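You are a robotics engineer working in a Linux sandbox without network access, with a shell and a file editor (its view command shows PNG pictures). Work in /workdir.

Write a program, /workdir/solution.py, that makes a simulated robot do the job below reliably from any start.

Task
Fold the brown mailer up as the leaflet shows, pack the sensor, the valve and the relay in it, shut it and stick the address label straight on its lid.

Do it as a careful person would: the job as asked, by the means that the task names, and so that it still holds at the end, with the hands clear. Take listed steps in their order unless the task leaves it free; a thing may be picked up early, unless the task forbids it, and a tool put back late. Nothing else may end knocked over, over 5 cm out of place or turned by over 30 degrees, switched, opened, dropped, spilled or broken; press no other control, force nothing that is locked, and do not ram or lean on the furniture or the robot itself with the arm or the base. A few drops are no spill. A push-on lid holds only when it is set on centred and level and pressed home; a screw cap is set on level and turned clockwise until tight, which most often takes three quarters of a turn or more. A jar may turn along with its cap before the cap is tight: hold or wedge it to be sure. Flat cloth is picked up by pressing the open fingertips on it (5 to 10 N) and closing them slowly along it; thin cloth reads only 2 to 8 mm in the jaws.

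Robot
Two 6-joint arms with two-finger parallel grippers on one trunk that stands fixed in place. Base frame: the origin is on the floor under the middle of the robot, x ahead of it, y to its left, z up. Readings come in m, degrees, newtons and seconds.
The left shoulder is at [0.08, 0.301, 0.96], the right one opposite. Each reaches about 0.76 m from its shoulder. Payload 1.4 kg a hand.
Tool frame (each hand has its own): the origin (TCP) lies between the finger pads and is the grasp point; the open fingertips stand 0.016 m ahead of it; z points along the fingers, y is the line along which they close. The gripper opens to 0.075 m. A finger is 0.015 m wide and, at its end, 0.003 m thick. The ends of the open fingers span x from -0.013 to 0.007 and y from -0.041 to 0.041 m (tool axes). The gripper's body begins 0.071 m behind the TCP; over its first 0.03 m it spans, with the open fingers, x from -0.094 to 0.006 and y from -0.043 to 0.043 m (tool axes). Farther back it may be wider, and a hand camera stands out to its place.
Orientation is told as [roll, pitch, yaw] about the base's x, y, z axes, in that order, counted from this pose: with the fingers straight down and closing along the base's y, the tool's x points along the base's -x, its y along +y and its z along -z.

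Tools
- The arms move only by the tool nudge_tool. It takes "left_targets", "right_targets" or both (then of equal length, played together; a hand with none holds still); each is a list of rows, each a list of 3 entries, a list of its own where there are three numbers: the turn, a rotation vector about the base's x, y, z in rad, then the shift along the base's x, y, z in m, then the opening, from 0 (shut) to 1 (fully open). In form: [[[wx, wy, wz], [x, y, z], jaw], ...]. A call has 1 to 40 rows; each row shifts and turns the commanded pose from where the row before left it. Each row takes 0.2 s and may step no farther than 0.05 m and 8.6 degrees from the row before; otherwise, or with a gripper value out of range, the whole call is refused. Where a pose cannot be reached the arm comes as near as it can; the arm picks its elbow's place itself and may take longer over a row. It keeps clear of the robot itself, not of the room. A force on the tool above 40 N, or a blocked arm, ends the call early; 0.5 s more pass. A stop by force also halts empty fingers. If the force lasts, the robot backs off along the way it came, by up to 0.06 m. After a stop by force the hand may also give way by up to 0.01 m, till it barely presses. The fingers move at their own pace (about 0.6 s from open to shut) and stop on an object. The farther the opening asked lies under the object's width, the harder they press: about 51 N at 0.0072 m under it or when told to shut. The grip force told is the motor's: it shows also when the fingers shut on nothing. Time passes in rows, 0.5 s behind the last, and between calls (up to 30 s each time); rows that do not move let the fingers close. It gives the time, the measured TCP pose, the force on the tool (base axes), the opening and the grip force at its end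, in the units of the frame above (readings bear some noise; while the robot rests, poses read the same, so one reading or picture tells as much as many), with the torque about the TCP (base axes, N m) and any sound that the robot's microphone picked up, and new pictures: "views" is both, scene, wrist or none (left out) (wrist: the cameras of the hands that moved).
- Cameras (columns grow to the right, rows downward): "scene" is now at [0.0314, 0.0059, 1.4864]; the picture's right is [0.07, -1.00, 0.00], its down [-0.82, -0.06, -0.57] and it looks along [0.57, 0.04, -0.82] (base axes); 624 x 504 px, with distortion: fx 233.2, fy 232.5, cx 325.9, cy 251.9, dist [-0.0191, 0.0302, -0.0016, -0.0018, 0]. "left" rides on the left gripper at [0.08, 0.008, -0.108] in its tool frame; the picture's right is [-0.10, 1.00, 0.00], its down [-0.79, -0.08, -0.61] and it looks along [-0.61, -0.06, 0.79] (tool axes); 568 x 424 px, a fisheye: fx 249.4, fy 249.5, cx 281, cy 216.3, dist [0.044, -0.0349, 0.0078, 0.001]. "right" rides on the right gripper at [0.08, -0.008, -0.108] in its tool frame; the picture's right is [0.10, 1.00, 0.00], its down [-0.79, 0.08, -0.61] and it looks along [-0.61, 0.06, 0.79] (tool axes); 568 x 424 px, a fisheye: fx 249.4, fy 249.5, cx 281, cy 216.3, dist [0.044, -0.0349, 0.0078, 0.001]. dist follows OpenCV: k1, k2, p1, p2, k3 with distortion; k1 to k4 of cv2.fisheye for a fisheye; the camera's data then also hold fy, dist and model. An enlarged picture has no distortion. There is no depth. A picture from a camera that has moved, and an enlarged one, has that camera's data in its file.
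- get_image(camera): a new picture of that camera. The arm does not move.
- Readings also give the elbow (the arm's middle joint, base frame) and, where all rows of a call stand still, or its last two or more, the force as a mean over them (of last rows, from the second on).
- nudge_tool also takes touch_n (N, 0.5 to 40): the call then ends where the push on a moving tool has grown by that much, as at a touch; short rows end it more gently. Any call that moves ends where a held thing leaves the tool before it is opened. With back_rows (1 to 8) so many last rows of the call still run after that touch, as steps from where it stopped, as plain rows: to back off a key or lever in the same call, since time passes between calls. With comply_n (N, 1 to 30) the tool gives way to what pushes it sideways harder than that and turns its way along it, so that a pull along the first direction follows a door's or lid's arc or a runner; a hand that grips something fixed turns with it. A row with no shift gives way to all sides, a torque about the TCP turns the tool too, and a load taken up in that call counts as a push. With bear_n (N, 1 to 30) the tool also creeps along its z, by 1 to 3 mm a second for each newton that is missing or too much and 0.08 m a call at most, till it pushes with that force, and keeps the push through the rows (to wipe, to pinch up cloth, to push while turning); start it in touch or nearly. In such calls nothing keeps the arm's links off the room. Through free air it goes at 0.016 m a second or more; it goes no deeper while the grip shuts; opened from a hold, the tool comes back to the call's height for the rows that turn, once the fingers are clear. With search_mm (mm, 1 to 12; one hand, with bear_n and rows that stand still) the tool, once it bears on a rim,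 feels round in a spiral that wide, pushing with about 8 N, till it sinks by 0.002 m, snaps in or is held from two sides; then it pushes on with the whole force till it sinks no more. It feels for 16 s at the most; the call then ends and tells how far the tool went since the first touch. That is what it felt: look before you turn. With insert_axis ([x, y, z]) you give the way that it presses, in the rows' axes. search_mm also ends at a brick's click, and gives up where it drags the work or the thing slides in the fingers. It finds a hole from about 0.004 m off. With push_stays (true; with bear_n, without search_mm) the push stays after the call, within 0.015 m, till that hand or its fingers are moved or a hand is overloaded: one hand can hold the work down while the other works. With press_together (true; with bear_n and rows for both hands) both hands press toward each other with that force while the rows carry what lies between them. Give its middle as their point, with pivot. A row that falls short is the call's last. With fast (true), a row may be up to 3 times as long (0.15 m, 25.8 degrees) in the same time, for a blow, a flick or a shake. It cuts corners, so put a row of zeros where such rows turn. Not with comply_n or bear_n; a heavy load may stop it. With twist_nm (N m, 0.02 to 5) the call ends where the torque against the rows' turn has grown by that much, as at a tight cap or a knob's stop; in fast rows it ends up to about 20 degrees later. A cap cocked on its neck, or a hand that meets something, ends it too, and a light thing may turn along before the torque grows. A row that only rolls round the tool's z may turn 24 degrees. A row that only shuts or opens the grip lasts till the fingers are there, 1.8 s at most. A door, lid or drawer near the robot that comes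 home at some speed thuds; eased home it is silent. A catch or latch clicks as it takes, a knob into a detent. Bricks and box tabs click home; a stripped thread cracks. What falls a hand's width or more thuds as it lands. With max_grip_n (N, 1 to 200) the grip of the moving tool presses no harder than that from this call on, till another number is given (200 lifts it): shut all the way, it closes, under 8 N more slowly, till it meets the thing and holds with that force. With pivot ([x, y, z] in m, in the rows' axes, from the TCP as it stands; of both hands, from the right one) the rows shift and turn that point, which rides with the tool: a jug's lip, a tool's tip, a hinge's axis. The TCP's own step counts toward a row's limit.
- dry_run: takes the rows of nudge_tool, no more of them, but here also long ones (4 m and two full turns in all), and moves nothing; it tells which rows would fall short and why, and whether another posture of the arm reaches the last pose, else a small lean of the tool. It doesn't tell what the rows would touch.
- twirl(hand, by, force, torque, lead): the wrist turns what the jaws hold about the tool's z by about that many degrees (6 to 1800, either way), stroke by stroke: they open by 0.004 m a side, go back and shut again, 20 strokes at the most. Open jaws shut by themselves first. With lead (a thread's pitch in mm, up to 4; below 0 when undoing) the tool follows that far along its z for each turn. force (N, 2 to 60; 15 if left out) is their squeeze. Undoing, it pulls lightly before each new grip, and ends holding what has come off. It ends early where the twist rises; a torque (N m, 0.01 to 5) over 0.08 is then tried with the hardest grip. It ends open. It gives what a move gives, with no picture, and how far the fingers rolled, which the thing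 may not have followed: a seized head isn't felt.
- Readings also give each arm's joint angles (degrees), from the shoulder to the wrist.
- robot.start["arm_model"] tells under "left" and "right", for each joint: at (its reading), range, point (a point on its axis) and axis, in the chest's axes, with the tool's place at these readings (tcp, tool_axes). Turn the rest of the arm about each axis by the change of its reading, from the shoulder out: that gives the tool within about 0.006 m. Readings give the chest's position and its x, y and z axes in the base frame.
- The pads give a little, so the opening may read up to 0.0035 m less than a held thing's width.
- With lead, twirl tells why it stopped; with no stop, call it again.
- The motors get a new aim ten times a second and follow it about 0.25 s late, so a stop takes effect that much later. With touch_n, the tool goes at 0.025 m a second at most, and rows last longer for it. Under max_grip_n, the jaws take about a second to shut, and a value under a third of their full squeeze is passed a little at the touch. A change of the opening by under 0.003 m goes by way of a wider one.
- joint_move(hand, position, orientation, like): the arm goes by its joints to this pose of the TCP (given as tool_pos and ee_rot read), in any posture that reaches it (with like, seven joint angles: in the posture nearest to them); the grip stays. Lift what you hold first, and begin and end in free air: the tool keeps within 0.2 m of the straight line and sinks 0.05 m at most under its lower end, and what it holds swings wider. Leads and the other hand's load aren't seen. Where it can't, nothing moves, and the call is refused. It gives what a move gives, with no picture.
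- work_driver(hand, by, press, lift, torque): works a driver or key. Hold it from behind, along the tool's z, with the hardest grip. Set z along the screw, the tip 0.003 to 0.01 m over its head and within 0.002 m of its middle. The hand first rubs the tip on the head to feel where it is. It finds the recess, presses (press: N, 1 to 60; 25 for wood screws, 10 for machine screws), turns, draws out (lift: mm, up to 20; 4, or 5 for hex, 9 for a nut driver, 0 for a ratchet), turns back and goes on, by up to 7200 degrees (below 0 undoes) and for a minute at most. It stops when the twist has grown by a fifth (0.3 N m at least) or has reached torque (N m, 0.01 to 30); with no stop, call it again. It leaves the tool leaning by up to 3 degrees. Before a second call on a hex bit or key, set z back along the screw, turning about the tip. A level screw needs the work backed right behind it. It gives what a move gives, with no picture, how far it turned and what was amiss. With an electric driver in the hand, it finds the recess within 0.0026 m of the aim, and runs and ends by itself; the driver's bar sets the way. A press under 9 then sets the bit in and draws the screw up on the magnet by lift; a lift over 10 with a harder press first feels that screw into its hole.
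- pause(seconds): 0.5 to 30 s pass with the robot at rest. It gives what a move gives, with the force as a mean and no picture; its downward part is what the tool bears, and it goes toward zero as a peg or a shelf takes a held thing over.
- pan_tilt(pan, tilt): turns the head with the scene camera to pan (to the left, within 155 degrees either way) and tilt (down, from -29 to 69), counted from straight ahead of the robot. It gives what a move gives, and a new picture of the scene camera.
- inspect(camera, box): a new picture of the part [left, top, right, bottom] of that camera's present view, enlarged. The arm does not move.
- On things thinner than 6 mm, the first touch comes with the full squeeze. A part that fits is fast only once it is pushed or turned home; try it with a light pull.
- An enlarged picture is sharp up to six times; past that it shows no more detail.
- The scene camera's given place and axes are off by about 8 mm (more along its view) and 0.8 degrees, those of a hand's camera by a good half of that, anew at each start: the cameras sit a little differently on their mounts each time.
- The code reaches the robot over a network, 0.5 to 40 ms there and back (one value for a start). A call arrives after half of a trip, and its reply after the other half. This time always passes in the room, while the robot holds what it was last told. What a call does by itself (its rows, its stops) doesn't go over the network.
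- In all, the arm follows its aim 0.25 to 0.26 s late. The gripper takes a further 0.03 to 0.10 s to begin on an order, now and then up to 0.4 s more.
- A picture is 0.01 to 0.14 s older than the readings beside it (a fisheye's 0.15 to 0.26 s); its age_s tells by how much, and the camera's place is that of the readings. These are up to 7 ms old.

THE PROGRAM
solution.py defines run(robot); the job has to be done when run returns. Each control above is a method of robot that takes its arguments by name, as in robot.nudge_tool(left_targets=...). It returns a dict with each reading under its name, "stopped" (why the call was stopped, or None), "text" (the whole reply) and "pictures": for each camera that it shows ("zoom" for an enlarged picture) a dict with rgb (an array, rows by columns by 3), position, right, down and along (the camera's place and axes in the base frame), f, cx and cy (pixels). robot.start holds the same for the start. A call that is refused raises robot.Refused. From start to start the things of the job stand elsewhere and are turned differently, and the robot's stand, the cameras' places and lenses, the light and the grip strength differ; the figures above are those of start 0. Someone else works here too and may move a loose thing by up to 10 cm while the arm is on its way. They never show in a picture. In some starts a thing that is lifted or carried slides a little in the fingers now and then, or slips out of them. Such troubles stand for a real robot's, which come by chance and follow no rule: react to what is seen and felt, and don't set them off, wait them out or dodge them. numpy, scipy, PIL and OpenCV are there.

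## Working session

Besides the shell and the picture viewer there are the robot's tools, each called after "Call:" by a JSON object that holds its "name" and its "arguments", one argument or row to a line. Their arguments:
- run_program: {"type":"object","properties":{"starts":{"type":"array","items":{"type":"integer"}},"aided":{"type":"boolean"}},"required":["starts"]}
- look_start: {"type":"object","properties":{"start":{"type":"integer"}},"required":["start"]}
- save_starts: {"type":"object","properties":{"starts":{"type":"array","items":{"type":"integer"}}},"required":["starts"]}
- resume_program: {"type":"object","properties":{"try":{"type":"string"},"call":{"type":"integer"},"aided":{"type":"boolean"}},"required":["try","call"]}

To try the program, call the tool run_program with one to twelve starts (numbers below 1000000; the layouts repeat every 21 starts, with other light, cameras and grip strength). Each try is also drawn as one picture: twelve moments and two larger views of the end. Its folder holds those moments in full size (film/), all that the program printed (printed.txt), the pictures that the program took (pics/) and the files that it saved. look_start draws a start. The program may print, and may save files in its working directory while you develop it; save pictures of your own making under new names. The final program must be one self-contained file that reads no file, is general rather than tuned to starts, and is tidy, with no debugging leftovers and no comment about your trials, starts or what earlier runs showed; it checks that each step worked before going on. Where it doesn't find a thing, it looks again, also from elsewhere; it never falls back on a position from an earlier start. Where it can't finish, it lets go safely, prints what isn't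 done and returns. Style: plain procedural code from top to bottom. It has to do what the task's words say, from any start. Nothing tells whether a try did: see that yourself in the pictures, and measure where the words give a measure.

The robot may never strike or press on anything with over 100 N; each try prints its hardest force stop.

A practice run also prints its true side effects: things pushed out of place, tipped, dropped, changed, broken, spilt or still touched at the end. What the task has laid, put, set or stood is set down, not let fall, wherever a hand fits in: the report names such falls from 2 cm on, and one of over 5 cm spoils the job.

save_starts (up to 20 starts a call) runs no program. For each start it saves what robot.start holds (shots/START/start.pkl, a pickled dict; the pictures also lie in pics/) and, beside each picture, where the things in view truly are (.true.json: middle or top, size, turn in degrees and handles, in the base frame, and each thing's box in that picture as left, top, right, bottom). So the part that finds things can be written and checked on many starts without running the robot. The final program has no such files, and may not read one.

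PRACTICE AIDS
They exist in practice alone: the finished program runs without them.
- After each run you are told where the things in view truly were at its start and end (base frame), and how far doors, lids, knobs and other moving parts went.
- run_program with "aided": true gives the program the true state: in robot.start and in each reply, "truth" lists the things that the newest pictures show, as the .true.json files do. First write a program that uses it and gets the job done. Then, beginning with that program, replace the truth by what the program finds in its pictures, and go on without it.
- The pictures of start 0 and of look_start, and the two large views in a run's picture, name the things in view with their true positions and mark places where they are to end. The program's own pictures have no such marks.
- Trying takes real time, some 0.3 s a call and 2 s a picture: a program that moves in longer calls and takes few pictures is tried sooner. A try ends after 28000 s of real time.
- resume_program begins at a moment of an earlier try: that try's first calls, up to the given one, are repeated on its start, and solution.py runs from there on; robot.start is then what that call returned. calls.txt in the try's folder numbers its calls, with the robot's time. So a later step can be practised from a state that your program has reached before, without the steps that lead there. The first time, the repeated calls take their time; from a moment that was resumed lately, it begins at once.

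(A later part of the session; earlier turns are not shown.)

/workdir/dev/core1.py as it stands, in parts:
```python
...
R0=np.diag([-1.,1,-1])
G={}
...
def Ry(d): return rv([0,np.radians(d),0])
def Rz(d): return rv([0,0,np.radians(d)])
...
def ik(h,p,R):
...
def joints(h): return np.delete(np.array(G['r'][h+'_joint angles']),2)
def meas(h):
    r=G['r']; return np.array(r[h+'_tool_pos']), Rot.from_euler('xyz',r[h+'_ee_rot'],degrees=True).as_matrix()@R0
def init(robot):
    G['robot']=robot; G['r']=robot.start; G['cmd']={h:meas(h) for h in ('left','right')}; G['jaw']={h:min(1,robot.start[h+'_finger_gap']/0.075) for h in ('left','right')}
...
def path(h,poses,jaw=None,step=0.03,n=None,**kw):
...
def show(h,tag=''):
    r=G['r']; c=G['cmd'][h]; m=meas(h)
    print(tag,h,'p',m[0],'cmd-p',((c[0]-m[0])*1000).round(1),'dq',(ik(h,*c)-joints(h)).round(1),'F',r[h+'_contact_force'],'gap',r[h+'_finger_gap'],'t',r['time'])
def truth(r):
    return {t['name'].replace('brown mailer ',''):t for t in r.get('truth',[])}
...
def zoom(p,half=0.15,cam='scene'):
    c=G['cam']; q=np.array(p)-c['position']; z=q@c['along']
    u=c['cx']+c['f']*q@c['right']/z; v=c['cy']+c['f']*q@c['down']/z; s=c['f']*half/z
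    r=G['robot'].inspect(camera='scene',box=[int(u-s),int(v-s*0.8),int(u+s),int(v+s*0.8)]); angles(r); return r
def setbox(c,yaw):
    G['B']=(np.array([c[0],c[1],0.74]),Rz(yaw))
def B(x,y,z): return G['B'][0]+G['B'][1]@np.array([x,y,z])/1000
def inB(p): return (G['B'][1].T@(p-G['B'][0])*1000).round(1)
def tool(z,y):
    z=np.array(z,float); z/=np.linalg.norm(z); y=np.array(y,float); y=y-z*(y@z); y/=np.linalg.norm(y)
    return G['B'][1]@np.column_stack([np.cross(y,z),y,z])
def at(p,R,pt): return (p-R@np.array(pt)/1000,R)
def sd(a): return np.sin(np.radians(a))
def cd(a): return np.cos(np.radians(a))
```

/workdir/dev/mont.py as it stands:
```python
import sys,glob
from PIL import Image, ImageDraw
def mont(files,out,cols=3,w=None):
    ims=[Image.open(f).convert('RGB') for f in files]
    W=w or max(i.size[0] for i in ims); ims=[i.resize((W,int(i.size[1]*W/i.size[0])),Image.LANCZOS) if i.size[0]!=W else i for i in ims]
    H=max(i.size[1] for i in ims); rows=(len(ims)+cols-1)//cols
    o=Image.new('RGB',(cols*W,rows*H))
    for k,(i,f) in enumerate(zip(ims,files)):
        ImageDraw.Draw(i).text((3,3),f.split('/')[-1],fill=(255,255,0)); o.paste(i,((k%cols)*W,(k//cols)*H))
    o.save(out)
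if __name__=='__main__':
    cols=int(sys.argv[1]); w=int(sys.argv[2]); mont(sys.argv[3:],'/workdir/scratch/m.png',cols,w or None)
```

Call:
{"name": "run_program", "arguments": {
  "starts": [1],
  "aided": true
}}

```text
start 1: the program ran to its end; ended at 21 s after 27 calls; force stops 0; side effects: parcel is still touched; picture: runs/005_start1/film.png
truly, at the start (base frame, m): brown mailer middle [0.411, 0.009, 0.741], turned -79.0 degrees; sensor middle [0.532, 0.277, 0.748], turned 169.0 degrees; brown mailer inside top [0.415, 0.01, 0.743], turned -79.0 degrees; valve middle [0.412, 0.402, 0.749], turned -170.0 degrees; relay middle [0.496, 0.401, 0.75], turned -95.0 degrees; address label middle [0.513, -0.358, 0.815], turned -112.0 degrees; brown mailer left inner wall middle [0.375, 0.203, 0.741], turned to 0.0 degrees (shut 90.0, open 0.0); brown mailer left wall top middle [0.381, 0.168, 0.741], turned to 0.0 degrees (shut 90.0, open 0.0); brown mailer left outer wall middle [0.388, 0.133, 0.741], turned to -0.0 degrees (shut 90.0, open 0.0); brown mailer left front ear middle [0.301, 0.107, 0.741], turned to -0.0 degrees (shut 90.0, open 0.0); brown mailer left back ear middle [0.478, 0.14, 0.741], turned to 0.0 degrees (shut 90.0, open 0.0); label feeder middle [0.548, -0.372, 0.777], turned -112.0 degrees; brown mailer left lid wing middle [0.57, 0.147, 0.741], turned to 0.0 degrees (shut 90.0, open 0.0); brown mailer front wall middle [0.321, -0.008, 0.741], turned to 0.0 degrees (shut 90.0, open 0.0); brown mailer right inner wall middle [0.447, -0.185, 0.741], turned to 0.0 degrees (shut 90.0, open 0.0); brown mailer back wall middle [0.501, 0.026, 0.741], turned to -0.0 degrees (shut 90.0, open 0.0)
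truly, at the end (base frame, m): brown mailer middle [0.411, 0.009, 0.741], turned -79.0 degrees; sensor middle [0.532, 0.277, 0.748], turned 169.0 degrees; brown mailer inside top [0.415, 0.01, 0.743], turned -79.0 degrees; valve middle [0.412, 0.402, 0.749], turned -170.0 degrees; relay middle [0.496, 0.401, 0.75], turned -95.0 degrees; address label middle [0.513, -0.358, 0.815], turned -112.0 degrees; brown mailer left inner wall middle [0.375, 0.203, 0.742], turned to -0.0 degrees (shut 90.0, open 0.0); brown mailer left wall top middle [0.381, 0.168, 0.742], turned to 0.0 degrees (shut 90.0, open 0.0); brown mailer right outer wall middle [0.434, -0.115, 0.742], turned to 0.0 degrees (shut 90.0, open 0.0); brown mailer left outer wall middle [0.388, 0.133, 0.742], turned to 0.0 degrees (shut 90.0, open 0.0); brown mailer right wall top middle [0.441, -0.15, 0.742], turned to -0.0 degrees (shut 90.0, open 0.0); brown mailer right back ear middle [0.521, -0.089, 0.741], turned to 0.0 degrees (shut 90.0, open 0.0); brown mailer right front ear middle [0.344, -0.122, 0.742], turned to 0.0 degrees (shut 90.0, open 0.0); brown mailer back wall middle [0.501, 0.026, 0.741], turned to 0.0 degrees (shut 90.0, open 0.0); brown mailer left front ear middle [0.301, 0.107, 0.742], turned to -0.0 degrees (shut 90.0, open 0.0); brown mailer front wall middle [0.321, -0.008, 0.742], turned to 0.1 degrees (shut 90.0, open 0.0)
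truly, parts that move: brown mailer left inner wall turns from 90 (shut) to 0 (open) degrees: 0 at the start, 0 to 0.1 on the way, -0 at the end; brown mailer left wall top turns from 90 (shut) to 0 (open) degrees: 0 at the start, 0 to 0 on the way, 0 at the end; brown mailer left outer wall turns from 90 (shut) to 0 (open) degrees: -0 at the start, -0 to -0 on the way, 0 at the end; brown mailer left front ear turns from 90 (shut) to 0 (open) degrees: -0 at the start, -0 to -0 on the way, -0 at the end; brown mailer left back ear turns from 90 (shut) to 0 (open) degrees: 0 at the start, 0 to 0 on the way, 0 at the end; brown mailer left lid wing turns from 90 (shut) to 0 (open) degrees: 0 at the start, 0 to 0 on the way, 0 at the end; brown mailer front wall turns from 90 (shut) to 0 (open) degrees: 0 at the start, 0 to 0.1 on the way, 0.1 at the end; brown mailer right inner wall turns from 90 (shut) to 0 (open) degrees: 0 at the start, 0 to 0 on the way, -0 at the end
ap 0.0001 t 6.3
[61.3  6.2 13.7]
-2 right p [ 0.4311 -0.0601  0.7617] cmd-p [ -6.6  -0.2 -11.3] dq [ 0.1  1.   1.3 -1.5 -0.7 -0.7] F [0.3, -0.2, 0.9] gap 0.0001 t 7.1
[61.2  6.8  9.3]
-7 right p [ 0.4316 -0.0594  0.7595] cmd-p [ -7.1  -0.9 -14.1] dq [ 0.1  1.4  1.4 -1.8 -0.7 -0.7] F [-0.3, -0.8, 3.0] gap 0.0001 t 7.8
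[60.6  7.5  7.1]
-12 right p [ 0.4317 -0.0596  0.7591] cmd-p [ -7.2  -0.7 -18.7] dq [ 0.2  2.   1.5 -2.6 -0.7 -0.7] F [-1.8, -1.4, 5.6] gap 0.0001 t 8.5
[60.8  7.6  6.7]
 left p [0.3609 0.2235 0.8076] cmd-p [ 5.6 -1.3 -7.3] dq [-0.3  1.2  0.3 -2.8 -0.9  0.6] F [0.1, -0.1, 0.3] gap 0.075 t 10.4
15 left p [0.3683 0.223  0.7922] cmd-p [-1.8 -0.8 -6.9] dq [-0.2  1.2  0.6 -1.4 -0.7  0.5] F [0.1, -1.0, 1.5] gap 0.075 t 11.1
[-245.7    2.6   22.2]
8 left p [0.3697 0.2229 0.7849] cmd-p [-3.2 -0.7 -6.6] dq [-0.2  1.2  0.6 -1.  -0.7  0.5] F [0.2, -0.5, 0.8] gap 0.075 t 11.8
[-245.3    4.2   14.9]
3 left p [0.3711 0.2231 0.7805] cmd-p [-4.6 -0.9 -7.2] dq [-0.2  1.2  0.6 -0.9 -0.7  0.5] F [0.7, 0.0, 1.3] gap 0.075 t 12.6
[-245.2    5.7   10.5]
-2 left p [0.3711 0.2231 0.7749] cmd-p [-4.6 -0.9 -6.6] dq [-0.2  1.1  0.7 -0.9 -0.7  0.5] F [0.9, -1.0, 1.0] gap 0.075 t 13.3
[-245.2    5.6    4.9]
-7 left p [0.3721 0.2231 0.7714] cmd-p [-5.6 -0.9 -8.1] dq [-0.1  1.3  0.7 -1.  -0.6  0.5] F [-0.1, 0.4, 3.8] gap 0.075 t 14.0
[-245.     6.7    1.3]
    {} [([0.411, 0.009, 0.741], -79.0, 0)]
-230 left p [0.3728 0.2205 0.7708] cmd-p [ -3.4 -13.   -5.5] dq [ 1.7  1.3  0.2 -1.3 -1.3  1.2] F [-1.1, 5.8, 10.5] gap 0.075 t 15.3
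[-242.8    6.     1.1]
-222 left p [0.3724 0.2195 0.7698] cmd-p [ -1.5 -19.9  -4.5] dq [ 2.   1.5  0.2 -2.  -2.9  1.7] F [-1.1, 7.0, 10.8] gap 0.075 t 16.5
[-242.8    5.4    0.9]
-214 left p [0.3724 0.2181 0.7684] cmd-p [  0.  -26.3  -3.1] dq [ 2.3  1.8 -0.  -2.6 -4.7  2.1] F [-2.7, 8.6, 13.0] gap 0.075 t 17.4
[-242.3    5.1    0.4]
    {} [([0.411, 0.009, 0.741], -79.0, 0)]
5 left p [0.3715 0.2017 0.7711] cmd-p [  1.3 -11.9   4.2] dq [ 0.7  0.2 -0.4 -0.3 -2.8  1.3] F [-1.2, 3.0, 0.4] gap 0.075 t 18.5
[-225.4    1.4    2.2]
    {} [([0.411, 0.009, 0.741], -79.0, 0)]
15 left p [0.367  0.201  0.7723] cmd-p [  5.8 -11.2  13. ] dq [ 0.7 -1.3 -0.8  0.6 -2.4  1. ] F [0.1, 1.8, -1.6] gap 0.075 t 19.7
[-225.5   -3.8    3.3]
    {} [([0.411, 0.009, 0.741], -79.0, 0)]
25 left p [0.3661 0.1945 0.7836] cmd-p [ 6.7 -4.7 11.7] dq [ 0.4 -1.3 -1.2  1.2 -0.7  0.5] F [-0.5, 0.1, -1.3] gap 0.075 t 20.8
[-218.4   -6.2   13.7]
    {} [([0.411, 0.009, 0.741], -79.0, 0)]
```

```bash
cd /workdir && head -12 runs/005_start1/printed.txt; python3 dev/mont.py 3 0 $(ls runs/005_start1/pics/0[12]*.png | tail -8)
```

```text
[ 6.9831 14.7604 93.7733 71.4783 90.0993  6.8831] [ 7.  14.8 93.8 71.4 90.1  6.8] [-21.6891   6.8706 103.7949  70.1737  90.3253 -21.1867] [-21.6   6.9 103.8  70.2  90.3 -21.1]
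[ 27.654   45.2354  95.4465  29.9229  61.3782 -70.9443]
 right p [ 0.4231 -0.0642  0.7895] cmd-p [ 1.4  3.9 -7.1] dq [ 0.1  0.5  1.3 -3.  -0.8 -1. ] F [0.4, -0.1, 0.9] gap 0.0001 t 4.2
15 right p [ 0.4298 -0.0606  0.7772] cmd-p [-5.3  0.3 -9.8] dq [ 0.1  0.7  1.6 -1.9 -0.7 -0.9] F [0.5, 0.7, 0.9] gap 0.0001 t 4.9
[61.4  5.4 24.7]
8 right p [ 0.4311 -0.0598  0.7712] cmd-p [ -6.6  -0.5 -10.8] dq [ 0.1  0.8  1.6 -1.6 -0.7 -0.9] F [0.8, 0.5, 0.7] gap 0.0001 t 5.6
[60.9  6.9 18.8]
3 right p [ 0.4305 -0.0603  0.7661] cmd-p [ -6.   -0.  -10.7] dq [ 0.2  0.8  1.3 -1.6 -0.7 -0.8] F [0.2, -0.1, 1.2] gap 0.0001 t 6.3
[61.3  6.2 13.7]
-2 right p [ 0.4311 -0.0601  0.7617] cmd-p [ -6.6  -0.2 -11.3] dq [ 0.1  1.   1.3 -1.5 -0.7 -0.7] F [0.3, -0.2, 0.9] gap 0.0001 t 7.1
[61.2  6.8  9.3]
-7 right p [ 0.4316 -0.0594  0.7595] cmd-p [ -7.1  -0.9 -14.1] dq [ 0.1  1.4  1.4 -1.8 -0.7 -0.7] F [-0.3, -0.8, 3.0] gap 0.0001 t 7.8
```

View /workdir/scratch/m.png

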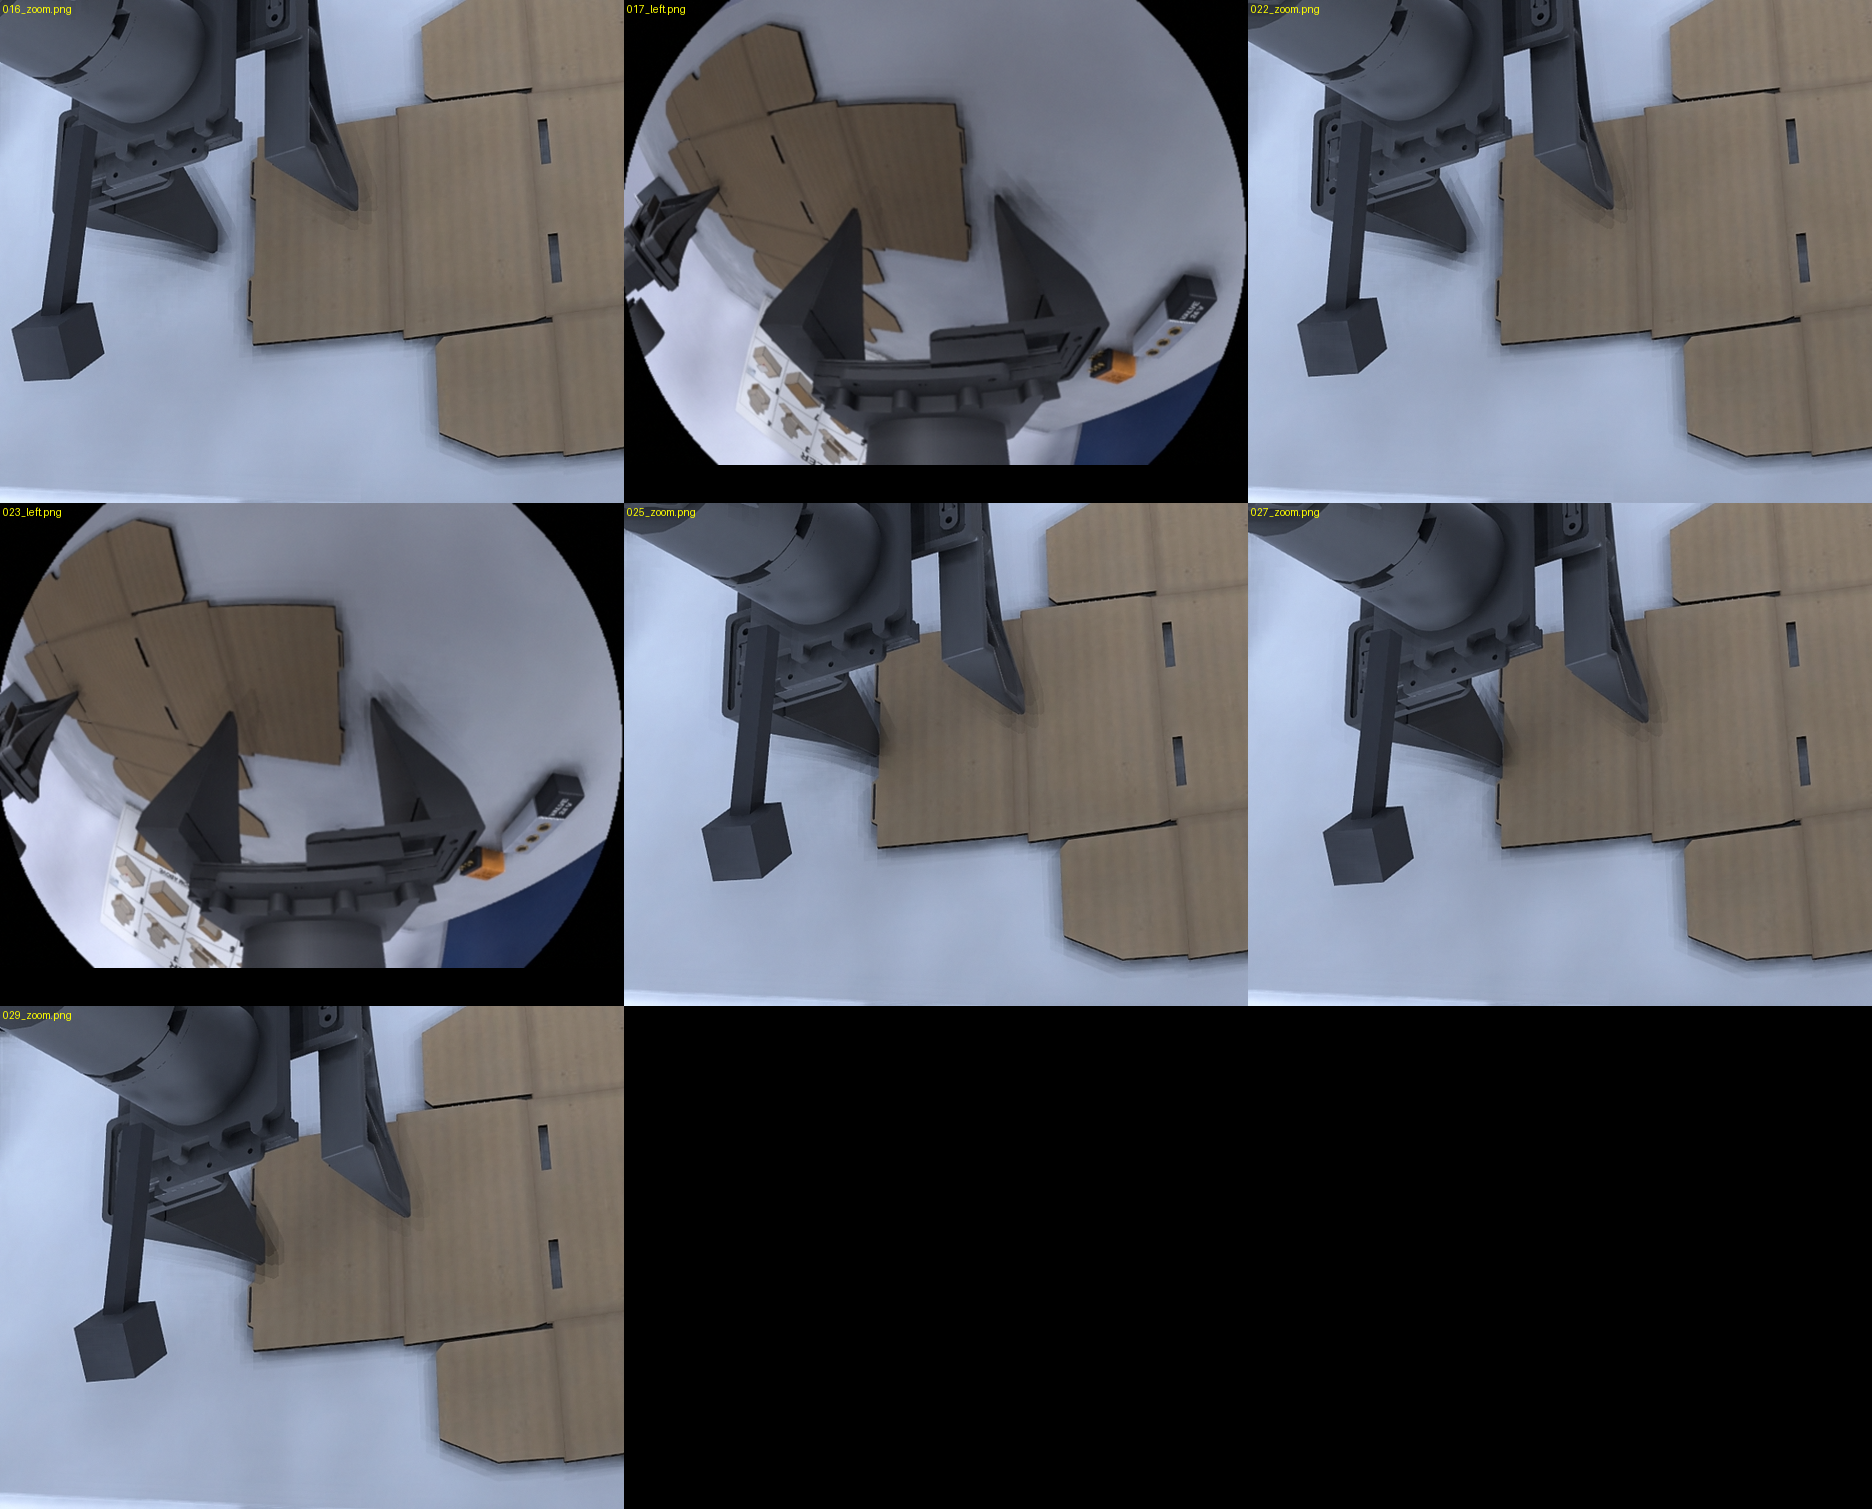

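```bash
cd /workdir && cat > dev/e3.py <<'EOF'
def run(robot):
    init(robot); G['cam']=robot.start['pictures']['scene']
    setbox([0.411,0.009],-79)
    R=tool([-sd(30),0,-cd(30)],[0,-1,0]); tip=[-3,0,16]
    path('right',[at(B(60,0,120),R,tip),at(B(60,0,30),R,tip)],jaw=0)
    path('right',[at(B(60,0,-18),R,tip)],step=0.01); show('right')
    for lean,push in ((8,20),(15,20),(3,20)):
        print('lean',lean)
        R=tool([sd(lean),0,-cd(lean)],[-1,0,0]); tip=[0,37.5,16]
        def rep(tag):
            print(tag,inB(meas('left')[0]+meas('left')[1]@tip/1000),G['r']['left_contact_force'],(ik('left',*G['cmd']['left'])-joints('left')).round(1))
        path('left',[at(B(-240,0,60),R,tip),at(B(-240,0,30),R,tip)],jaw=1)
        path('left',[at(B(-240,0,-8),R,tip)],step=0.01); rep('down')
        for x in (-230,-222,-214,-227-0+push):
            path('left',[at(B(x,0,-6),R,tip)],step=0.004); rep(x)
        for z in (2,8,14,20,30):
            path('left',[at(B(x,0,z),R,tip)],step=0.003); rep(z)
            if z in (14,30): r=zoom(B(-200,0,0),0.1)
        if truth(r)['left outer wall']['now']>3: break
    robot.get_image(camera='left')
EOF
cat dev/core1.py dev/e3.py > solution.py
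```

```text
(no output)
```

Call:
{"name": "run_program", "arguments": {
  "starts": [1],
  "aided": true
}}

```text
start 1: the program ran to its end; ended at 19 s after 16 calls; force stops 0; side effects: parcel is still touched; parcel left inner is still touched; picture: runs/006_start1/film.png
truly, at the start (base frame, m): brown mailer middle [0.411, 0.009, 0.741], turned -79.0 degrees; sensor middle [0.532, 0.277, 0.748], turned 169.0 degrees; brown mailer inside top [0.415, 0.01, 0.743], turned -79.0 degrees; valve middle [0.412, 0.402, 0.749], turned -170.0 degrees; relay middle [0.496, 0.401, 0.75], turned -95.0 degrees; address label middle [0.513, -0.358, 0.815], turned -112.0 degrees; brown mailer left inner wall middle [0.375, 0.203, 0.741], turned to 0.0 degrees (shut 90.0, open 0.0); brown mailer left wall top middle [0.381, 0.168, 0.741], turned to 0.0 degrees (shut 90.0, open 0.0); brown mailer left outer wall middle [0.388, 0.133, 0.741], turned to -0.0 degrees (shut 90.0, open 0.0); brown mailer left front ear middle [0.301, 0.107, 0.741], turned to -0.0 degrees (shut 90.0, open 0.0); brown mailer left back ear middle [0.478, 0.14, 0.741], turned to 0.0 degrees (shut 90.0, open 0.0); label feeder middle [0.548, -0.372, 0.777], turned -112.0 degrees; brown mailer left lid wing middle [0.57, 0.147, 0.741], turned to 0.0 degrees (shut 90.0, open 0.0); brown mailer front wall middle [0.321, -0.008, 0.741], turned to 0.0 degrees (shut 90.0, open 0.0); brown mailer right inner wall middle [0.447, -0.185, 0.741], turned to 0.0 degrees (shut 90.0, open 0.0); brown mailer back wall middle [0.501, 0.026, 0.741], turned to -0.0 degrees (shut 90.0, open 0.0)
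truly, at the end (base frame, m): brown mailer middle [0.41, 0.009, 0.741], turned -79.0 degrees; sensor middle [0.532, 0.277, 0.748], turned 169.0 degrees; brown mailer inside top [0.414, 0.01, 0.743], turned -79.0 degrees; valve middle [0.412, 0.402, 0.749], turned -170.0 degrees; relay middle [0.496, 0.401, 0.75], turned -95.0 degrees; brown mailer left inner wall middle [0.373, 0.202, 0.755], turned to 2.8 degrees (shut 90.0, open 0.0); brown mailer left wall top middle [0.379, 0.168, 0.748], turned to 3.1 degrees (shut 90.0, open 0.0); brown mailer right outer wall middle [0.435, -0.115, 0.741], turned to 0.0 degrees (shut 90.0, open 0.0); brown mailer left outer wall middle [0.386, 0.133, 0.744], turned to 5.2 degrees (shut 90.0, open 0.0); brown mailer right wall top middle [0.441, -0.15, 0.742], turned to -0.0 degrees (shut 90.0, open 0.0); brown mailer right back ear middle [0.521, -0.088, 0.741], turned to 0.0 degrees (shut 90.0, open 0.0); brown mailer right front ear middle [0.344, -0.122, 0.742], turned to 0.0 degrees (shut 90.0, open 0.0); brown mailer back wall middle [0.5, 0.027, 0.741], turned to 0.0 degrees (shut 90.0, open 0.0); brown mailer left front ear middle [0.299, 0.106, 0.742], turned to -0.0 degrees (shut 90.0, open 0.0); brown mailer left back ear middle [0.476, 0.14, 0.742], turned to -0.0 degrees (shut 90.0, open 0.0); brown mailer front wall middle [0.321, -0.008, 0.742], turned to 0.0 degrees (shut 90.0, open 0.0)
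truly, parts that move: brown mailer left inner wall turns from 90 (shut) to 0 (open) degrees: 0 at the start, 0 to 2.8 on the way, 2.8 at the end; brown mailer left wall top turns from 90 (shut) to 0 (open) degrees: 0 at the start, 0 to 3.1 on the way, 3.1 at the end; brown mailer left outer wall turns from 90 (shut) to 0 (open) degrees: -0 at the start, -0 to 5.2 on the way, 5.2 at the end; brown mailer left front ear turns from 90 (shut) to 0 (open) degrees: -0 at the start, -0 to -0 on the way, -0 at the end; brown mailer left back ear turns from 90 (shut) to 0 (open) degrees: 0 at the start, 0 to 0 on the way, -0 at the end; brown mailer left lid wing turns from 90 (shut) to 0 (open) degrees: 0 at the start, 0 to 0 on the way, 0 at the end; brown mailer front wall turns from 90 (shut) to 0 (open) degrees: 0 at the start, 0 to 0 on the way, 0 at the end; brown mailer right inner wall turns from 90 (shut) to 0 (open) degrees: 0 at the start, 0 to 0 on the way, -0 at the end
 right p [ 0.4296 -0.0608  0.7586] cmd-p [ -5.1   0.5 -24.2] dq [ 0.2  2.8  1.7 -4.2 -0.7 -0.8] F [-1.6, -1.8, 9.5] gap 0.0001 t 5.7
lean 8
down [-242.9    4.7   -0.2] [0.4, -0.2, 0.8] [ 0.4  1.1  0.5 -1.2 -0.5  0.3]
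-230 [-237.5    4.3   -0.9] [-1.6, 2.6, 3.7] [ 0.7  1.2 -0.5 -0.  -1.2  0.9]
-222 [-234.     3.    -0.9] [-1.8, 2.3, 2.8] [ 1.   1.5 -0.9 -0.2 -1.8  1.2]
-214 [-227.2    1.1   -0.9] [-2.1, 3.5, 1.4] [ 0.9  1.5 -1.2 -0.4 -2.   1.1]
-207 [-226.6    0.8   -0.9] [-2.1, 4.3, 2.7] [ 1.4  1.6 -1.3 -0.9 -2.7  1.7]
2 [-226.6    0.5    0.2] [-0.6, 5.1, -0.1] [ 1.4  0.3 -1.1 -0.1 -2.8  1.6]
8 [-226.4   -0.3    1.9] [-0.3, 3.5, -0.4] [ 1.3 -0.6 -1.1  0.3 -2.8  1.5]
14 [-226.7   -1.4    2.9] [0.9, 3.7, -1.1] [ 1.2 -1.4 -1.2  0.9 -2.8  1.4]
    {'left outer wall': 1.2} [([0.41, 0.009, 0.741], -79.0, 0)]
20 [-226.4   -1.5    9. ] [-0.3, 3.0, -1.2] [ 1.2 -1.5 -1.1  0.7 -2.8  1.3]
30 [-225.3   -1.7   19. ] [-0.2, 1.9, -1.1] [ 1.  -1.4 -1.1  0.7 -2.8  1.2]
    {'left inner wall': 2.8, 'left wall top': 3.1, 'left outer wall': 5.2} [([0.41, 0.009, 0.741], -79.0, 0)]
```

```bash
cd /workdir && head -24 runs/006_start1/printed.txt
```

```text
 right p [ 0.4296 -0.0608  0.7586] cmd-p [ -5.1   0.5 -24.2] dq [ 0.2  2.8  1.7 -4.2 -0.7 -0.8] F [-1.6, -1.8, 9.5] gap 0.0001 t 5.7
lean 8
down [-242.9    4.7   -0.2] [0.4, -0.2, 0.8] [ 0.4  1.1  0.5 -1.2 -0.5  0.3]
-230 [-237.5    4.3   -0.9] [-1.6, 2.6, 3.7] [ 0.7  1.2 -0.5 -0.  -1.2  0.9]
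-222 [-234.     3.    -0.9] [-1.8, 2.3, 2.8] [ 1.   1.5 -0.9 -0.2 -1.8  1.2]
-214 [-227.2    1.1   -0.9] [-2.1, 3.5, 1.4] [ 0.9  1.5 -1.2 -0.4 -2.   1.1]
-207 [-226.6    0.8   -0.9] [-2.1, 4.3, 2.7] [ 1.4  1.6 -1.3 -0.9 -2.7  1.7]
2 [-226.6    0.5    0.2] [-0.6, 5.1, -0.1] [ 1.4  0.3 -1.1 -0.1 -2.8  1.6]
8 [-226.4   -0.3    1.9] [-0.3, 3.5, -0.4] [ 1.3 -0.6 -1.1  0.3 -2.8  1.5]
14 [-226.7   -1.4    2.9] [0.9, 3.7, -1.1] [ 1.2 -1.4 -1.2  0.9 -2.8  1.4]
    {'left outer wall': 1.2} [([0.41, 0.009, 0.741], -79.0, 0)]
20 [-226.4   -1.5    9. ] [-0.3, 3.0, -1.2] [ 1.2 -1.5 -1.1  0.7 -2.8  1.3]
30 [-225.3   -1.7   19. ] [-0.2, 1.9, -1.1] [ 1.  -1.4 -1.1  0.7 -2.8  1.2]
    {'left inner wall': 2.8, 'left wall top': 3.1, 'left outer wall': 5.2} [([0.41, 0.009, 0.741], -79.0, 0)]
```

```bash
cd /workdir && cat > dev/e4.py <<'EOF'
def run(robot):
    init(robot); G['cam']=robot.start['pictures']['scene']
    setbox([0.411,0.009],-79)
    R=tool([-sd(35),0,-cd(35)],[0,-1,0]); tip=[-3,0,16]
    path('right',[at(B(70,30,120),R,tip),at(B(70,30,30),R,tip)],jaw=0)
    path('right',[at(B(70,30,-18),R,tip)],step=0.01); show('right')
    lean=8; X=-45
    R=tool([0,sd(lean),-cd(lean)],[0,1,0]); tip=[0,-37.5,16]
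    def rep(tag):
        print(tag,inB(meas('left')[0]+meas('left')[1]@tip/1000),G['r']['left_contact_force'],(ik('left',*G['cmd']['left'])-joints('left')).round(1))
    path('left',[at(B(X,-137,80),R,tip),at(B(X,-137,30),R,tip)],jaw=1)
    path('left',[at(B(X,-137,-8),R,tip)],step=0.01); rep('down')
    path('left',[at(B(X,-104,-6),R,tip)],step=0.004); rep('in')
    path('left',[at(B(X,-104,20),R,tip)],step=0.003); rep('up'); zoom(B(0,-60,0),0.13)
    def arc(a,r=48): return at(B(X,-59-r*cd(a),2+r*sd(a)),R,tip)
    path('left',[arc(a) for a in range(30,61,5)],step=0.004); rep(60); zoom(B(0,-60,0),0.13)
    path('left',[at(B(X,-125,40),R,tip)],step=0.01); rep('free'); zoom(B(0,-60,0),0.13)
    for top in (90,120,150,175):
        path('left',[arc(a) for a in range(30,top+1,5)],step=0.005); rep(top); zoom(B(0,-60,0),0.13)
        path('left',[arc(a) for a in range(top,29,-10)],step=0.01); rep('free'); zoom(B(0,-60,0),0.13)
    robot.pause(seconds=20); zoom(B(0,-60,0),0.13)
    robot.pause(seconds=30); zoom(B(0,-60,0),0.13)
EOF
cat dev/core1.py dev/e4.py > solution.py
```

```text
(no output)
```

Call:
{"name": "run_program", "arguments": {
  "starts": [1],
  "aided": true
}}

```text
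start 1: the program ran to its end; ended at 102 s after 31 calls; force stops 0; side effects: parcel is still touched; picture: runs/007_start1/film.png
truly, at the start (base frame, m): brown mailer middle [0.411, 0.009, 0.741], turned -79.0 degrees; sensor middle [0.532, 0.277, 0.748], turned 169.0 degrees; brown mailer inside top [0.415, 0.01, 0.743], turned -79.0 degrees; valve middle [0.412, 0.402, 0.749], turned -170.0 degrees; relay middle [0.496, 0.401, 0.75], turned -95.0 degrees; address label middle [0.513, -0.358, 0.815], turned -112.0 degrees; brown mailer left inner wall middle [0.375, 0.203, 0.741], turned to 0.0 degrees (shut 90.0, open 0.0); brown mailer left wall top middle [0.381, 0.168, 0.741], turned to 0.0 degrees (shut 90.0, open 0.0); brown mailer left outer wall middle [0.388, 0.133, 0.741], turned to -0.0 degrees (shut 90.0, open 0.0); brown mailer left front ear middle [0.301, 0.107, 0.741], turned to -0.0 degrees (shut 90.0, open 0.0); brown mailer left back ear middle [0.478, 0.14, 0.741], turned to 0.0 degrees (shut 90.0, open 0.0); label feeder middle [0.548, -0.372, 0.777], turned -112.0 degrees; brown mailer left lid wing middle [0.57, 0.147, 0.741], turned to 0.0 degrees (shut 90.0, open 0.0); brown mailer front wall middle [0.321, -0.008, 0.741], turned to 0.0 degrees (shut 90.0, open 0.0); brown mailer right inner wall middle [0.447, -0.185, 0.741], turned to 0.0 degrees (shut 90.0, open 0.0); brown mailer back wall middle [0.501, 0.026, 0.741], turned to -0.0 degrees (shut 90.0, open 0.0)
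truly, at the end (base frame, m): brown mailer middle [0.417, 0.016, 0.741], turned -81.0 degrees; sensor middle [0.532, 0.277, 0.748], turned 169.0 degrees; brown mailer inside top [0.421, 0.016, 0.743], turned -81.0 degrees; valve middle [0.412, 0.402, 0.749], turned -170.0 degrees; relay middle [0.496, 0.401, 0.75], turned -95.0 degrees; address label middle [0.513, -0.358, 0.815], turned -112.0 degrees; brown mailer right outer wall middle [0.437, -0.109, 0.742], turned to 0.0 degrees (shut 90.0, open 0.0); brown mailer front wall middle [0.327, 0.002, 0.742], turned to 0.0 degrees (shut 90.0, open 0.0); brown mailer right back ear middle [0.524, -0.085, 0.742], turned to 0.0 degrees (shut 90.0, open 0.0); brown mailer right wall top middle [0.442, -0.144, 0.742], turned to -0.0 degrees (shut 90.0, open 0.0); brown mailer left front ear middle [0.31, 0.116, 0.742], turned to -0.0 degrees (shut 90.0, open 0.0); brown mailer back wall middle [0.508, 0.03, 0.741], turned to 0.0 degrees (shut 90.0, open 0.0); brown mailer right inner wall middle [0.448, -0.179, 0.742], turned to -0.0 degrees (shut 90.0, open 0.0); brown mailer left outer wall middle [0.398, 0.14, 0.742], turned to -0.0 degrees (shut 90.0, open 0.0); brown mailer right front ear middle [0.346, -0.113, 0.742], turned to 0.0 degrees (shut 90.0, open 0.0); brown mailer right lid wing middle [0.614, -0.061, 0.741], turned to 0.0 degrees (shut 90.0, open 0.0)
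truly, parts that move: brown mailer left inner wall turns from 90 (shut) to 0 (open) degrees: 0 at the start, 0 to 0 on the way, 0 at the end; brown mailer left wall top turns from 90 (shut) to 0 (open) degrees: 0 at the start, 0 to 0 on the way, 0 at the end; brown mailer left outer wall turns from 90 (shut) to 0 (open) degrees: -0 at the start, -0 to -0 on the way, -0 at the end; brown mailer left front ear turns from 90 (shut) to 0 (open) degrees: -0 at the start, -0 to -0 on the way, -0 at the end; brown mailer left back ear turns from 90 (shut) to 0 (open) degrees: 0 at the start, 0 to 0 on the way, -0 at the end; brown mailer left lid wing turns from 90 (shut) to 0 (open) degrees: 0 at the start, 0 to 0 on the way, 0 at the end; brown mailer front wall turns from 90 (shut) to 0 (open) degrees: 0 at the start, 0 to 0 on the way, 0 at the end; brown mailer right inner wall turns from 90 (shut) to 0 (open) degrees: 0 at the start, 0 to 0 on the way, -0 at the end
 right p [ 0.461  -0.0655  0.7587] cmd-p [ -5.    0.1 -25.3] dq [ 0.2  2.8  1.5 -3.9 -0.3 -0.4] F [-1.6, -1.9, 9.0] gap 0.0001 t 5.8
down [ -40.3 -137.5    1. ] [0.5, -0.1, 0.8] [ 0.1  1.1  0.8 -1.3  0.7 -0.6]
in [ -43.  -120.3    0.5] [-4.3, 1.2, 3.4] [-1.   1.3 -0.6 -1.5  2.6 -1.2]
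up [ -49.9 -112.5    7.1] [-0.3, 0.4, -1.2] [-0.4 -1.7 -0.9  0.8  0.7 -0.4]
    {} [([0.416, 0.014, 0.741], -81.0, 0)]
60 [-50.2 -91.   30.5] [0.0, 0.4, -2.0] [-0.4 -1.5 -1.1  0.9  0.4 -0.4]
    {} [([0.416, 0.014, 0.741], -81.0, 0)]
free [ -48.8 -125.7   34.6] [2.0, -2.5, -1.2] [ 0.4 -1.4  0.6 -0.7  0.8  0.9]
    {} [([0.416, 0.014, 0.741], -81.0, 0)]
90 [-42.5 -61.2  54. ] [-2.9, 1.9, -0.2] [-0.4  1.1 -0.8  0.7 -0.  -0.6]
    {} [([0.416, 0.014, 0.741], -81.0, 0)]
free [-41.4 -83.9  35.1] [1.5, 0.8, 5.7] [ 1.   0.6  1.6 -0.2 -2.  -0.3]
    {} [([0.417, 0.014, 0.741], -81.0, 0)]
120 [-45.3 -38.6  52.5] [-6.0, 4.7, 3.6] [-0.6  1.9 -1.1 -0.2 -0.5 -0.5]
    {} [([0.417, 0.014, 0.741], -81.0, 0)]
free [-34.4 -77.4  35.7] [2.6, 0.7, 4.5] [ 1.2  0.8  1.6  1.6 -2.2 -0.2]
    {} [([0.417, 0.015, 0.741], -81.0, 0)]
150 [-42.8 -21.4  51.4] [-8.8, 4.4, 9.7] [-0.9  3.7 -0.5 -2.2 -0.6 -0.5]
    {} [([0.417, 0.015, 0.741], -81.0, 0)]
free [-47.2 -95.   30.5] [1.2, -1.1, 0.3] [ 0.5  0.3  0.6 -0.9 -0.5  0.9]
    {} [([0.417, 0.015, 0.741], -81.0, 0)]
175 [-38.3 -13.7  48.9] [-12.4, 7.1, 15.2] [-1.1  5.7  0.3 -4.  -0.7 -0.7]
    {} [([0.417, 0.015, 0.741], -81.0, 0)]
free [-49.9 -93.8  27.3] [2.0, -0.6, 1.0] [ 0.7 -0.8  0.6 -0.7 -0.4  1. ]
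    {} [([0.417, 0.015, 0.741], -81.0, 0)]
    {} [([0.417, 0.015, 0.741], -81.0, 0)]
    {} [([0.417, 0.016, 0.741], -81.0, 0)]
```

```bash
cd /workdir && head -16 runs/007_start1/printed.txt
```

```text
 right p [ 0.461  -0.0655  0.7587] cmd-p [ -5.    0.1 -25.3] dq [ 0.2  2.8  1.5 -3.9 -0.3 -0.4] F [-1.6, -1.9, 9.0] gap 0.0001 t 5.8
down [ -40.3 -137.5    1. ] [0.5, -0.1, 0.8] [ 0.1  1.1  0.8 -1.3  0.7 -0.6]
in [ -43.  -120.3    0.5] [-4.3, 1.2, 3.4] [-1.   1.3 -0.6 -1.5  2.6 -1.2]
up [ -49.9 -112.5    7.1] [-0.3, 0.4, -1.2] [-0.4 -1.7 -0.9  0.8  0.7 -0.4]
    {} [([0.416, 0.014, 0.741], -81.0, 0)]
60 [-50.2 -91.   30.5] [0.0, 0.4, -2.0] [-0.4 -1.5 -1.1  0.9  0.4 -0.4]
    {} [([0.416, 0.014, 0.741], -81.0, 0)]
free [ -48.8 -125.7   34.6] [2.0, -2.5, -1.2] [ 0.4 -1.4  0.6 -0.7  0.8  0.9]
    {} [([0.416, 0.014, 0.741], -81.0, 0)]
90 [-42.5 -61.2  54. ] [-2.9, 1.9, -0.2] [-0.4  1.1 -0.8  0.7 -0.  -0.6]
    {} [([0.416, 0.014, 0.741], -81.0, 0)]
free [-41.4 -83.9  35.1] [1.5, 0.8, 5.7] [ 1.   0.6  1.6 -0.2 -2.  -0.3]
    {} [([0.417, 0.014, 0.741], -81.0, 0)]
120 [-45.3 -38.6  52.5] [-6.0, 4.7, 3.6] [-0.6  1.9 -1.1 -0.2 -0.5 -0.5]
    {} [([0.417, 0.014, 0.741], -81.0, 0)]
free [-34.4 -77.4  35.7] [2.6, 0.7, 4.5] [ 1.2  0.8  1.6  1.6 -2.2 -0.2]
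```

```bash
cd /workdir && python3 - <<'EOF'
s=open('dev/e4.py').read()
s=s.replace("R=tool([-sd(35),0,-cd(35)],[0,-1,0]); tip=[-3,0,16]","R=tool([0,0,-1],[-1,0,0]); tip=[0,0,16]")
s=s.replace("path('right',[at(B(70,30,120),R,tip),at(B(70,30,30),R,tip)],jaw=0)","R=tool([0,0,-1],[0,1,0])@Rz(180)@Ry(-25); path('right',[at(B(150,0,120),R,tip),at(B(150,0,30),R,tip)],jaw=1)")
s=s.replace("at(B(70,30,-18),R,tip)","at(B(150,0,-18),R,tip)")
s=s.replace("R=tool([0,0,-1],[-1,0,0]); tip=[0,0,16]","tip=[0,0,16]")
s=s.replace("R=tool([0,0,-1],[0,1,0])@Rz(180)@Ry(-25); path('right',[at(B(150,0,120),R,tip),at(B(150,0,30),R,tip)],jaw=1)","R=tool([0,0,-1],[-1,0,0]); path('right',[at(B(20,170,150),R,tip),at(B(20,170,30),R,tip)],jaw=1)")
s=s.replace("at(B(150,0,-18),R,tip)","at(B(20,170,-25),R,tip)")
s=s.replace("X=-45","X=-25")
s=s.replace("    for top in","    if truth(zoom(B(0,-60,0),0.13))['front wall']['now']<3: return\n    for top in")
open('dev/e4.py','w').write(s)
EOF
sed -n 1,8p dev/e4.py; cat dev/core1.py dev/e4.py > solution.py
```

```text
def run(robot):
    init(robot); G['cam']=robot.start['pictures']['scene']
    setbox([0.411,0.009],-79)
    tip=[0,0,16]
    R=tool([0,0,-1],[-1,0,0]); path('right',[at(B(20,170,150),R,tip),at(B(20,170,30),R,tip)],jaw=1)
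    path('right',[at(B(20,170,-25),R,tip)],step=0.01); show('right')
    lean=8; X=-25
    R=tool([0,sd(lean),-cd(lean)],[0,1,0]); tip=[0,-37.5,16]
```

Call:
{"name": "run_program", "arguments": {
  "starts": [1],
  "aided": true
}}

```text
start 1: the program ran to its end; ended at 18 s after 12 calls; force stops 0; side effects: none; picture: runs/008_start1/film.png
truly, at the start (base frame, m): brown mailer middle [0.411, 0.009, 0.741], turned -79.0 degrees; sensor middle [0.532, 0.277, 0.748], turned 169.0 degrees; brown mailer inside top [0.415, 0.01, 0.743], turned -79.0 degrees; valve middle [0.412, 0.402, 0.749], turned -170.0 degrees; relay middle [0.496, 0.401, 0.75], turned -95.0 degrees; address label middle [0.513, -0.358, 0.815], turned -112.0 degrees; brown mailer left inner wall middle [0.375, 0.203, 0.741], turned to 0.0 degrees (shut 90.0, open 0.0); brown mailer left wall top middle [0.381, 0.168, 0.741], turned to 0.0 degrees (shut 90.0, open 0.0); brown mailer left outer wall middle [0.388, 0.133, 0.741], turned to -0.0 degrees (shut 90.0, open 0.0); brown mailer left front ear middle [0.301, 0.107, 0.741], turned to -0.0 degrees (shut 90.0, open 0.0); brown mailer left back ear middle [0.478, 0.14, 0.741], turned to 0.0 degrees (shut 90.0, open 0.0); label feeder middle [0.548, -0.372, 0.777], turned -112.0 degrees; brown mailer left lid wing middle [0.57, 0.147, 0.741], turned to 0.0 degrees (shut 90.0, open 0.0); brown mailer front wall middle [0.321, -0.008, 0.741], turned to 0.0 degrees (shut 90.0, open 0.0); brown mailer right inner wall middle [0.447, -0.185, 0.741], turned to 0.0 degrees (shut 90.0, open 0.0); brown mailer back wall middle [0.501, 0.026, 0.741], turned to -0.0 degrees (shut 90.0, open 0.0)
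truly, at the end (base frame, m): brown mailer middle [0.42, 0.012, 0.742], turned -80.0 degrees; sensor middle [0.532, 0.277, 0.748], turned 169.0 degrees; brown mailer inside top [0.424, 0.013, 0.743], turned -80.0 degrees; valve middle [0.412, 0.402, 0.749], turned -170.0 degrees; relay middle [0.496, 0.401, 0.75], turned -95.0 degrees; address label middle [0.513, -0.358, 0.815], turned -112.0 degrees; brown mailer front wall middle [0.33, -0.004, 0.742], turned to -0.0 degrees (shut 90.0, open 0.0); brown mailer left front ear middle [0.311, 0.111, 0.742], turned to 0.0 degrees (shut 90.0, open 0.0); brown mailer right front ear middle [0.351, -0.118, 0.742], turned to 0.0 degrees (shut 90.0, open 0.0); brown mailer left outer wall middle [0.399, 0.136, 0.742], turned to 0.0 degrees (shut 90.0, open 0.0); brown mailer right wall top middle [0.448, -0.148, 0.742], turned to -0.0 degrees (shut 90.0, open 0.0); brown mailer right outer wall middle [0.442, -0.112, 0.742], turned to 0.0 degrees (shut 90.0, open 0.0); brown mailer right inner wall middle [0.454, -0.182, 0.742], turned to -0.0 degrees (shut 90.0, open 0.0); brown mailer right back ear middle [0.529, -0.087, 0.742], turned to 0.0 degrees (shut 90.0, open 0.0); brown mailer left wall top middle [0.393, 0.171, 0.742], turned to -0.0 degrees (shut 90.0, open 0.0); brown mailer back wall middle [0.51, 0.028, 0.741], turned to 0.0 degrees (shut 90.0, open 0.0)
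truly, parts that move: brown mailer left inner wall turns from 90 (shut) to 0 (open) degrees: 0 at the start, 0 to 0 on the way, 0 at the end; brown mailer left wall top turns from 90 (shut) to 0 (open) degrees: 0 at the start, 0 to 0 on the way, -0 at the end; brown mailer left outer wall turns from 90 (shut) to 0 (open) degrees: -0 at the start, -0 to -0 on the way, 0 at the end; brown mailer left front ear turns from 90 (shut) to 0 (open) degrees: -0 at the start, -0 to -0 on the way, 0 at the end; brown mailer left back ear turns from 90 (shut) to 0 (open) degrees: 0 at the start, 0 to 0 on the way, 0 at the end; brown mailer left lid wing turns from 90 (shut) to 0 (open) degrees: 0 at the start, 0 to 0 on the way, 0 at the end; brown mailer front wall turns from 90 (shut) to 0 (open) degrees: 0 at the start, 0 to 0 on the way, -0 at the end; brown mailer right inner wall turns from 90 (shut) to 0 (open) degrees: 0 at the start, 0 to 0 on the way, -0 at the end
  ! None ['right hand out of reach, approached as far as the arm can: row 12 (row 12: joint 4 at its end (1 is at the shoulder); short by 0.023 m and 1.0 degrees)']
  ! None ['right hand out of reach, approached as far as the arm can: row 3 (row 3: joint 4 at its end (1 is at the shoulder); short by 0.01 m and 0.0 degrees)']
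 right p [ 0.4806 -0.133   0.912 ] cmd-p [0. 0. 0.] dq [-0.  -0.1  0.1 -0.1  0.  -0. ] F [-1.8, -0.9, 0.6] gap 0.0748 t 4.3
down [ -19.8 -137.7    1.1] [0.3, -0.4, 2.0] [-0.1  1.3  0.4 -0.7  0.5 -0.7]
in [ -22.4 -118.9    0.9] [-4.8, 1.9, 2.4] [-1.   1.5 -1.  -0.9  2.2 -1.1]
up [ -29.7 -112.1    6.7] [0.1, 0.3, -1.8] [-0.4 -1.6 -0.9  0.9  0.7 -0.5]
    {} [([0.42, 0.012, 0.742], -80.0, 0)]
60 [-30.1 -91.3  29.5] [-0.8, 1.2, -1.4] [-0.4 -1.4 -1.3  1.   0.5 -0.5]
    {} [([0.42, 0.012, 0.742], -80.0, 0)]
free [ -28.8 -126.3   33.2] [2.6, -1.9, -1.0] [ 0.4 -1.5  0.5 -0.6  0.7  0.8]
    {} [([0.42, 0.012, 0.742], -80.0, 0)]
    {} [([0.42, 0.012, 0.742], -80.0, 0)]
```

```bash
cd /workdir && python3 - <<'EOF'
s=open('dev/e4.py').read()
s=s.replace("R=tool([0,0,-1],[-1,0,0]); path('right',[at(B(20,170,150),R,tip),at(B(20,170,30),R,tip)],jaw=1)","R=Rz(25)@Ry(-35)@R0; print(ik('right',*at(B(20,160,0),R,tip))); path('right',[at(B(20,160,150),R,tip),at(B(20,160,30),R,tip)],jaw=1)")
s=s.replace("at(B(20,170,-25),R,tip)","at(B(20,160,-30),R,tip)")
open('dev/e4.py','w').write(s)
EOF
cat dev/core1.py dev/e4.py > solution.py
```

```text
(no output)
```

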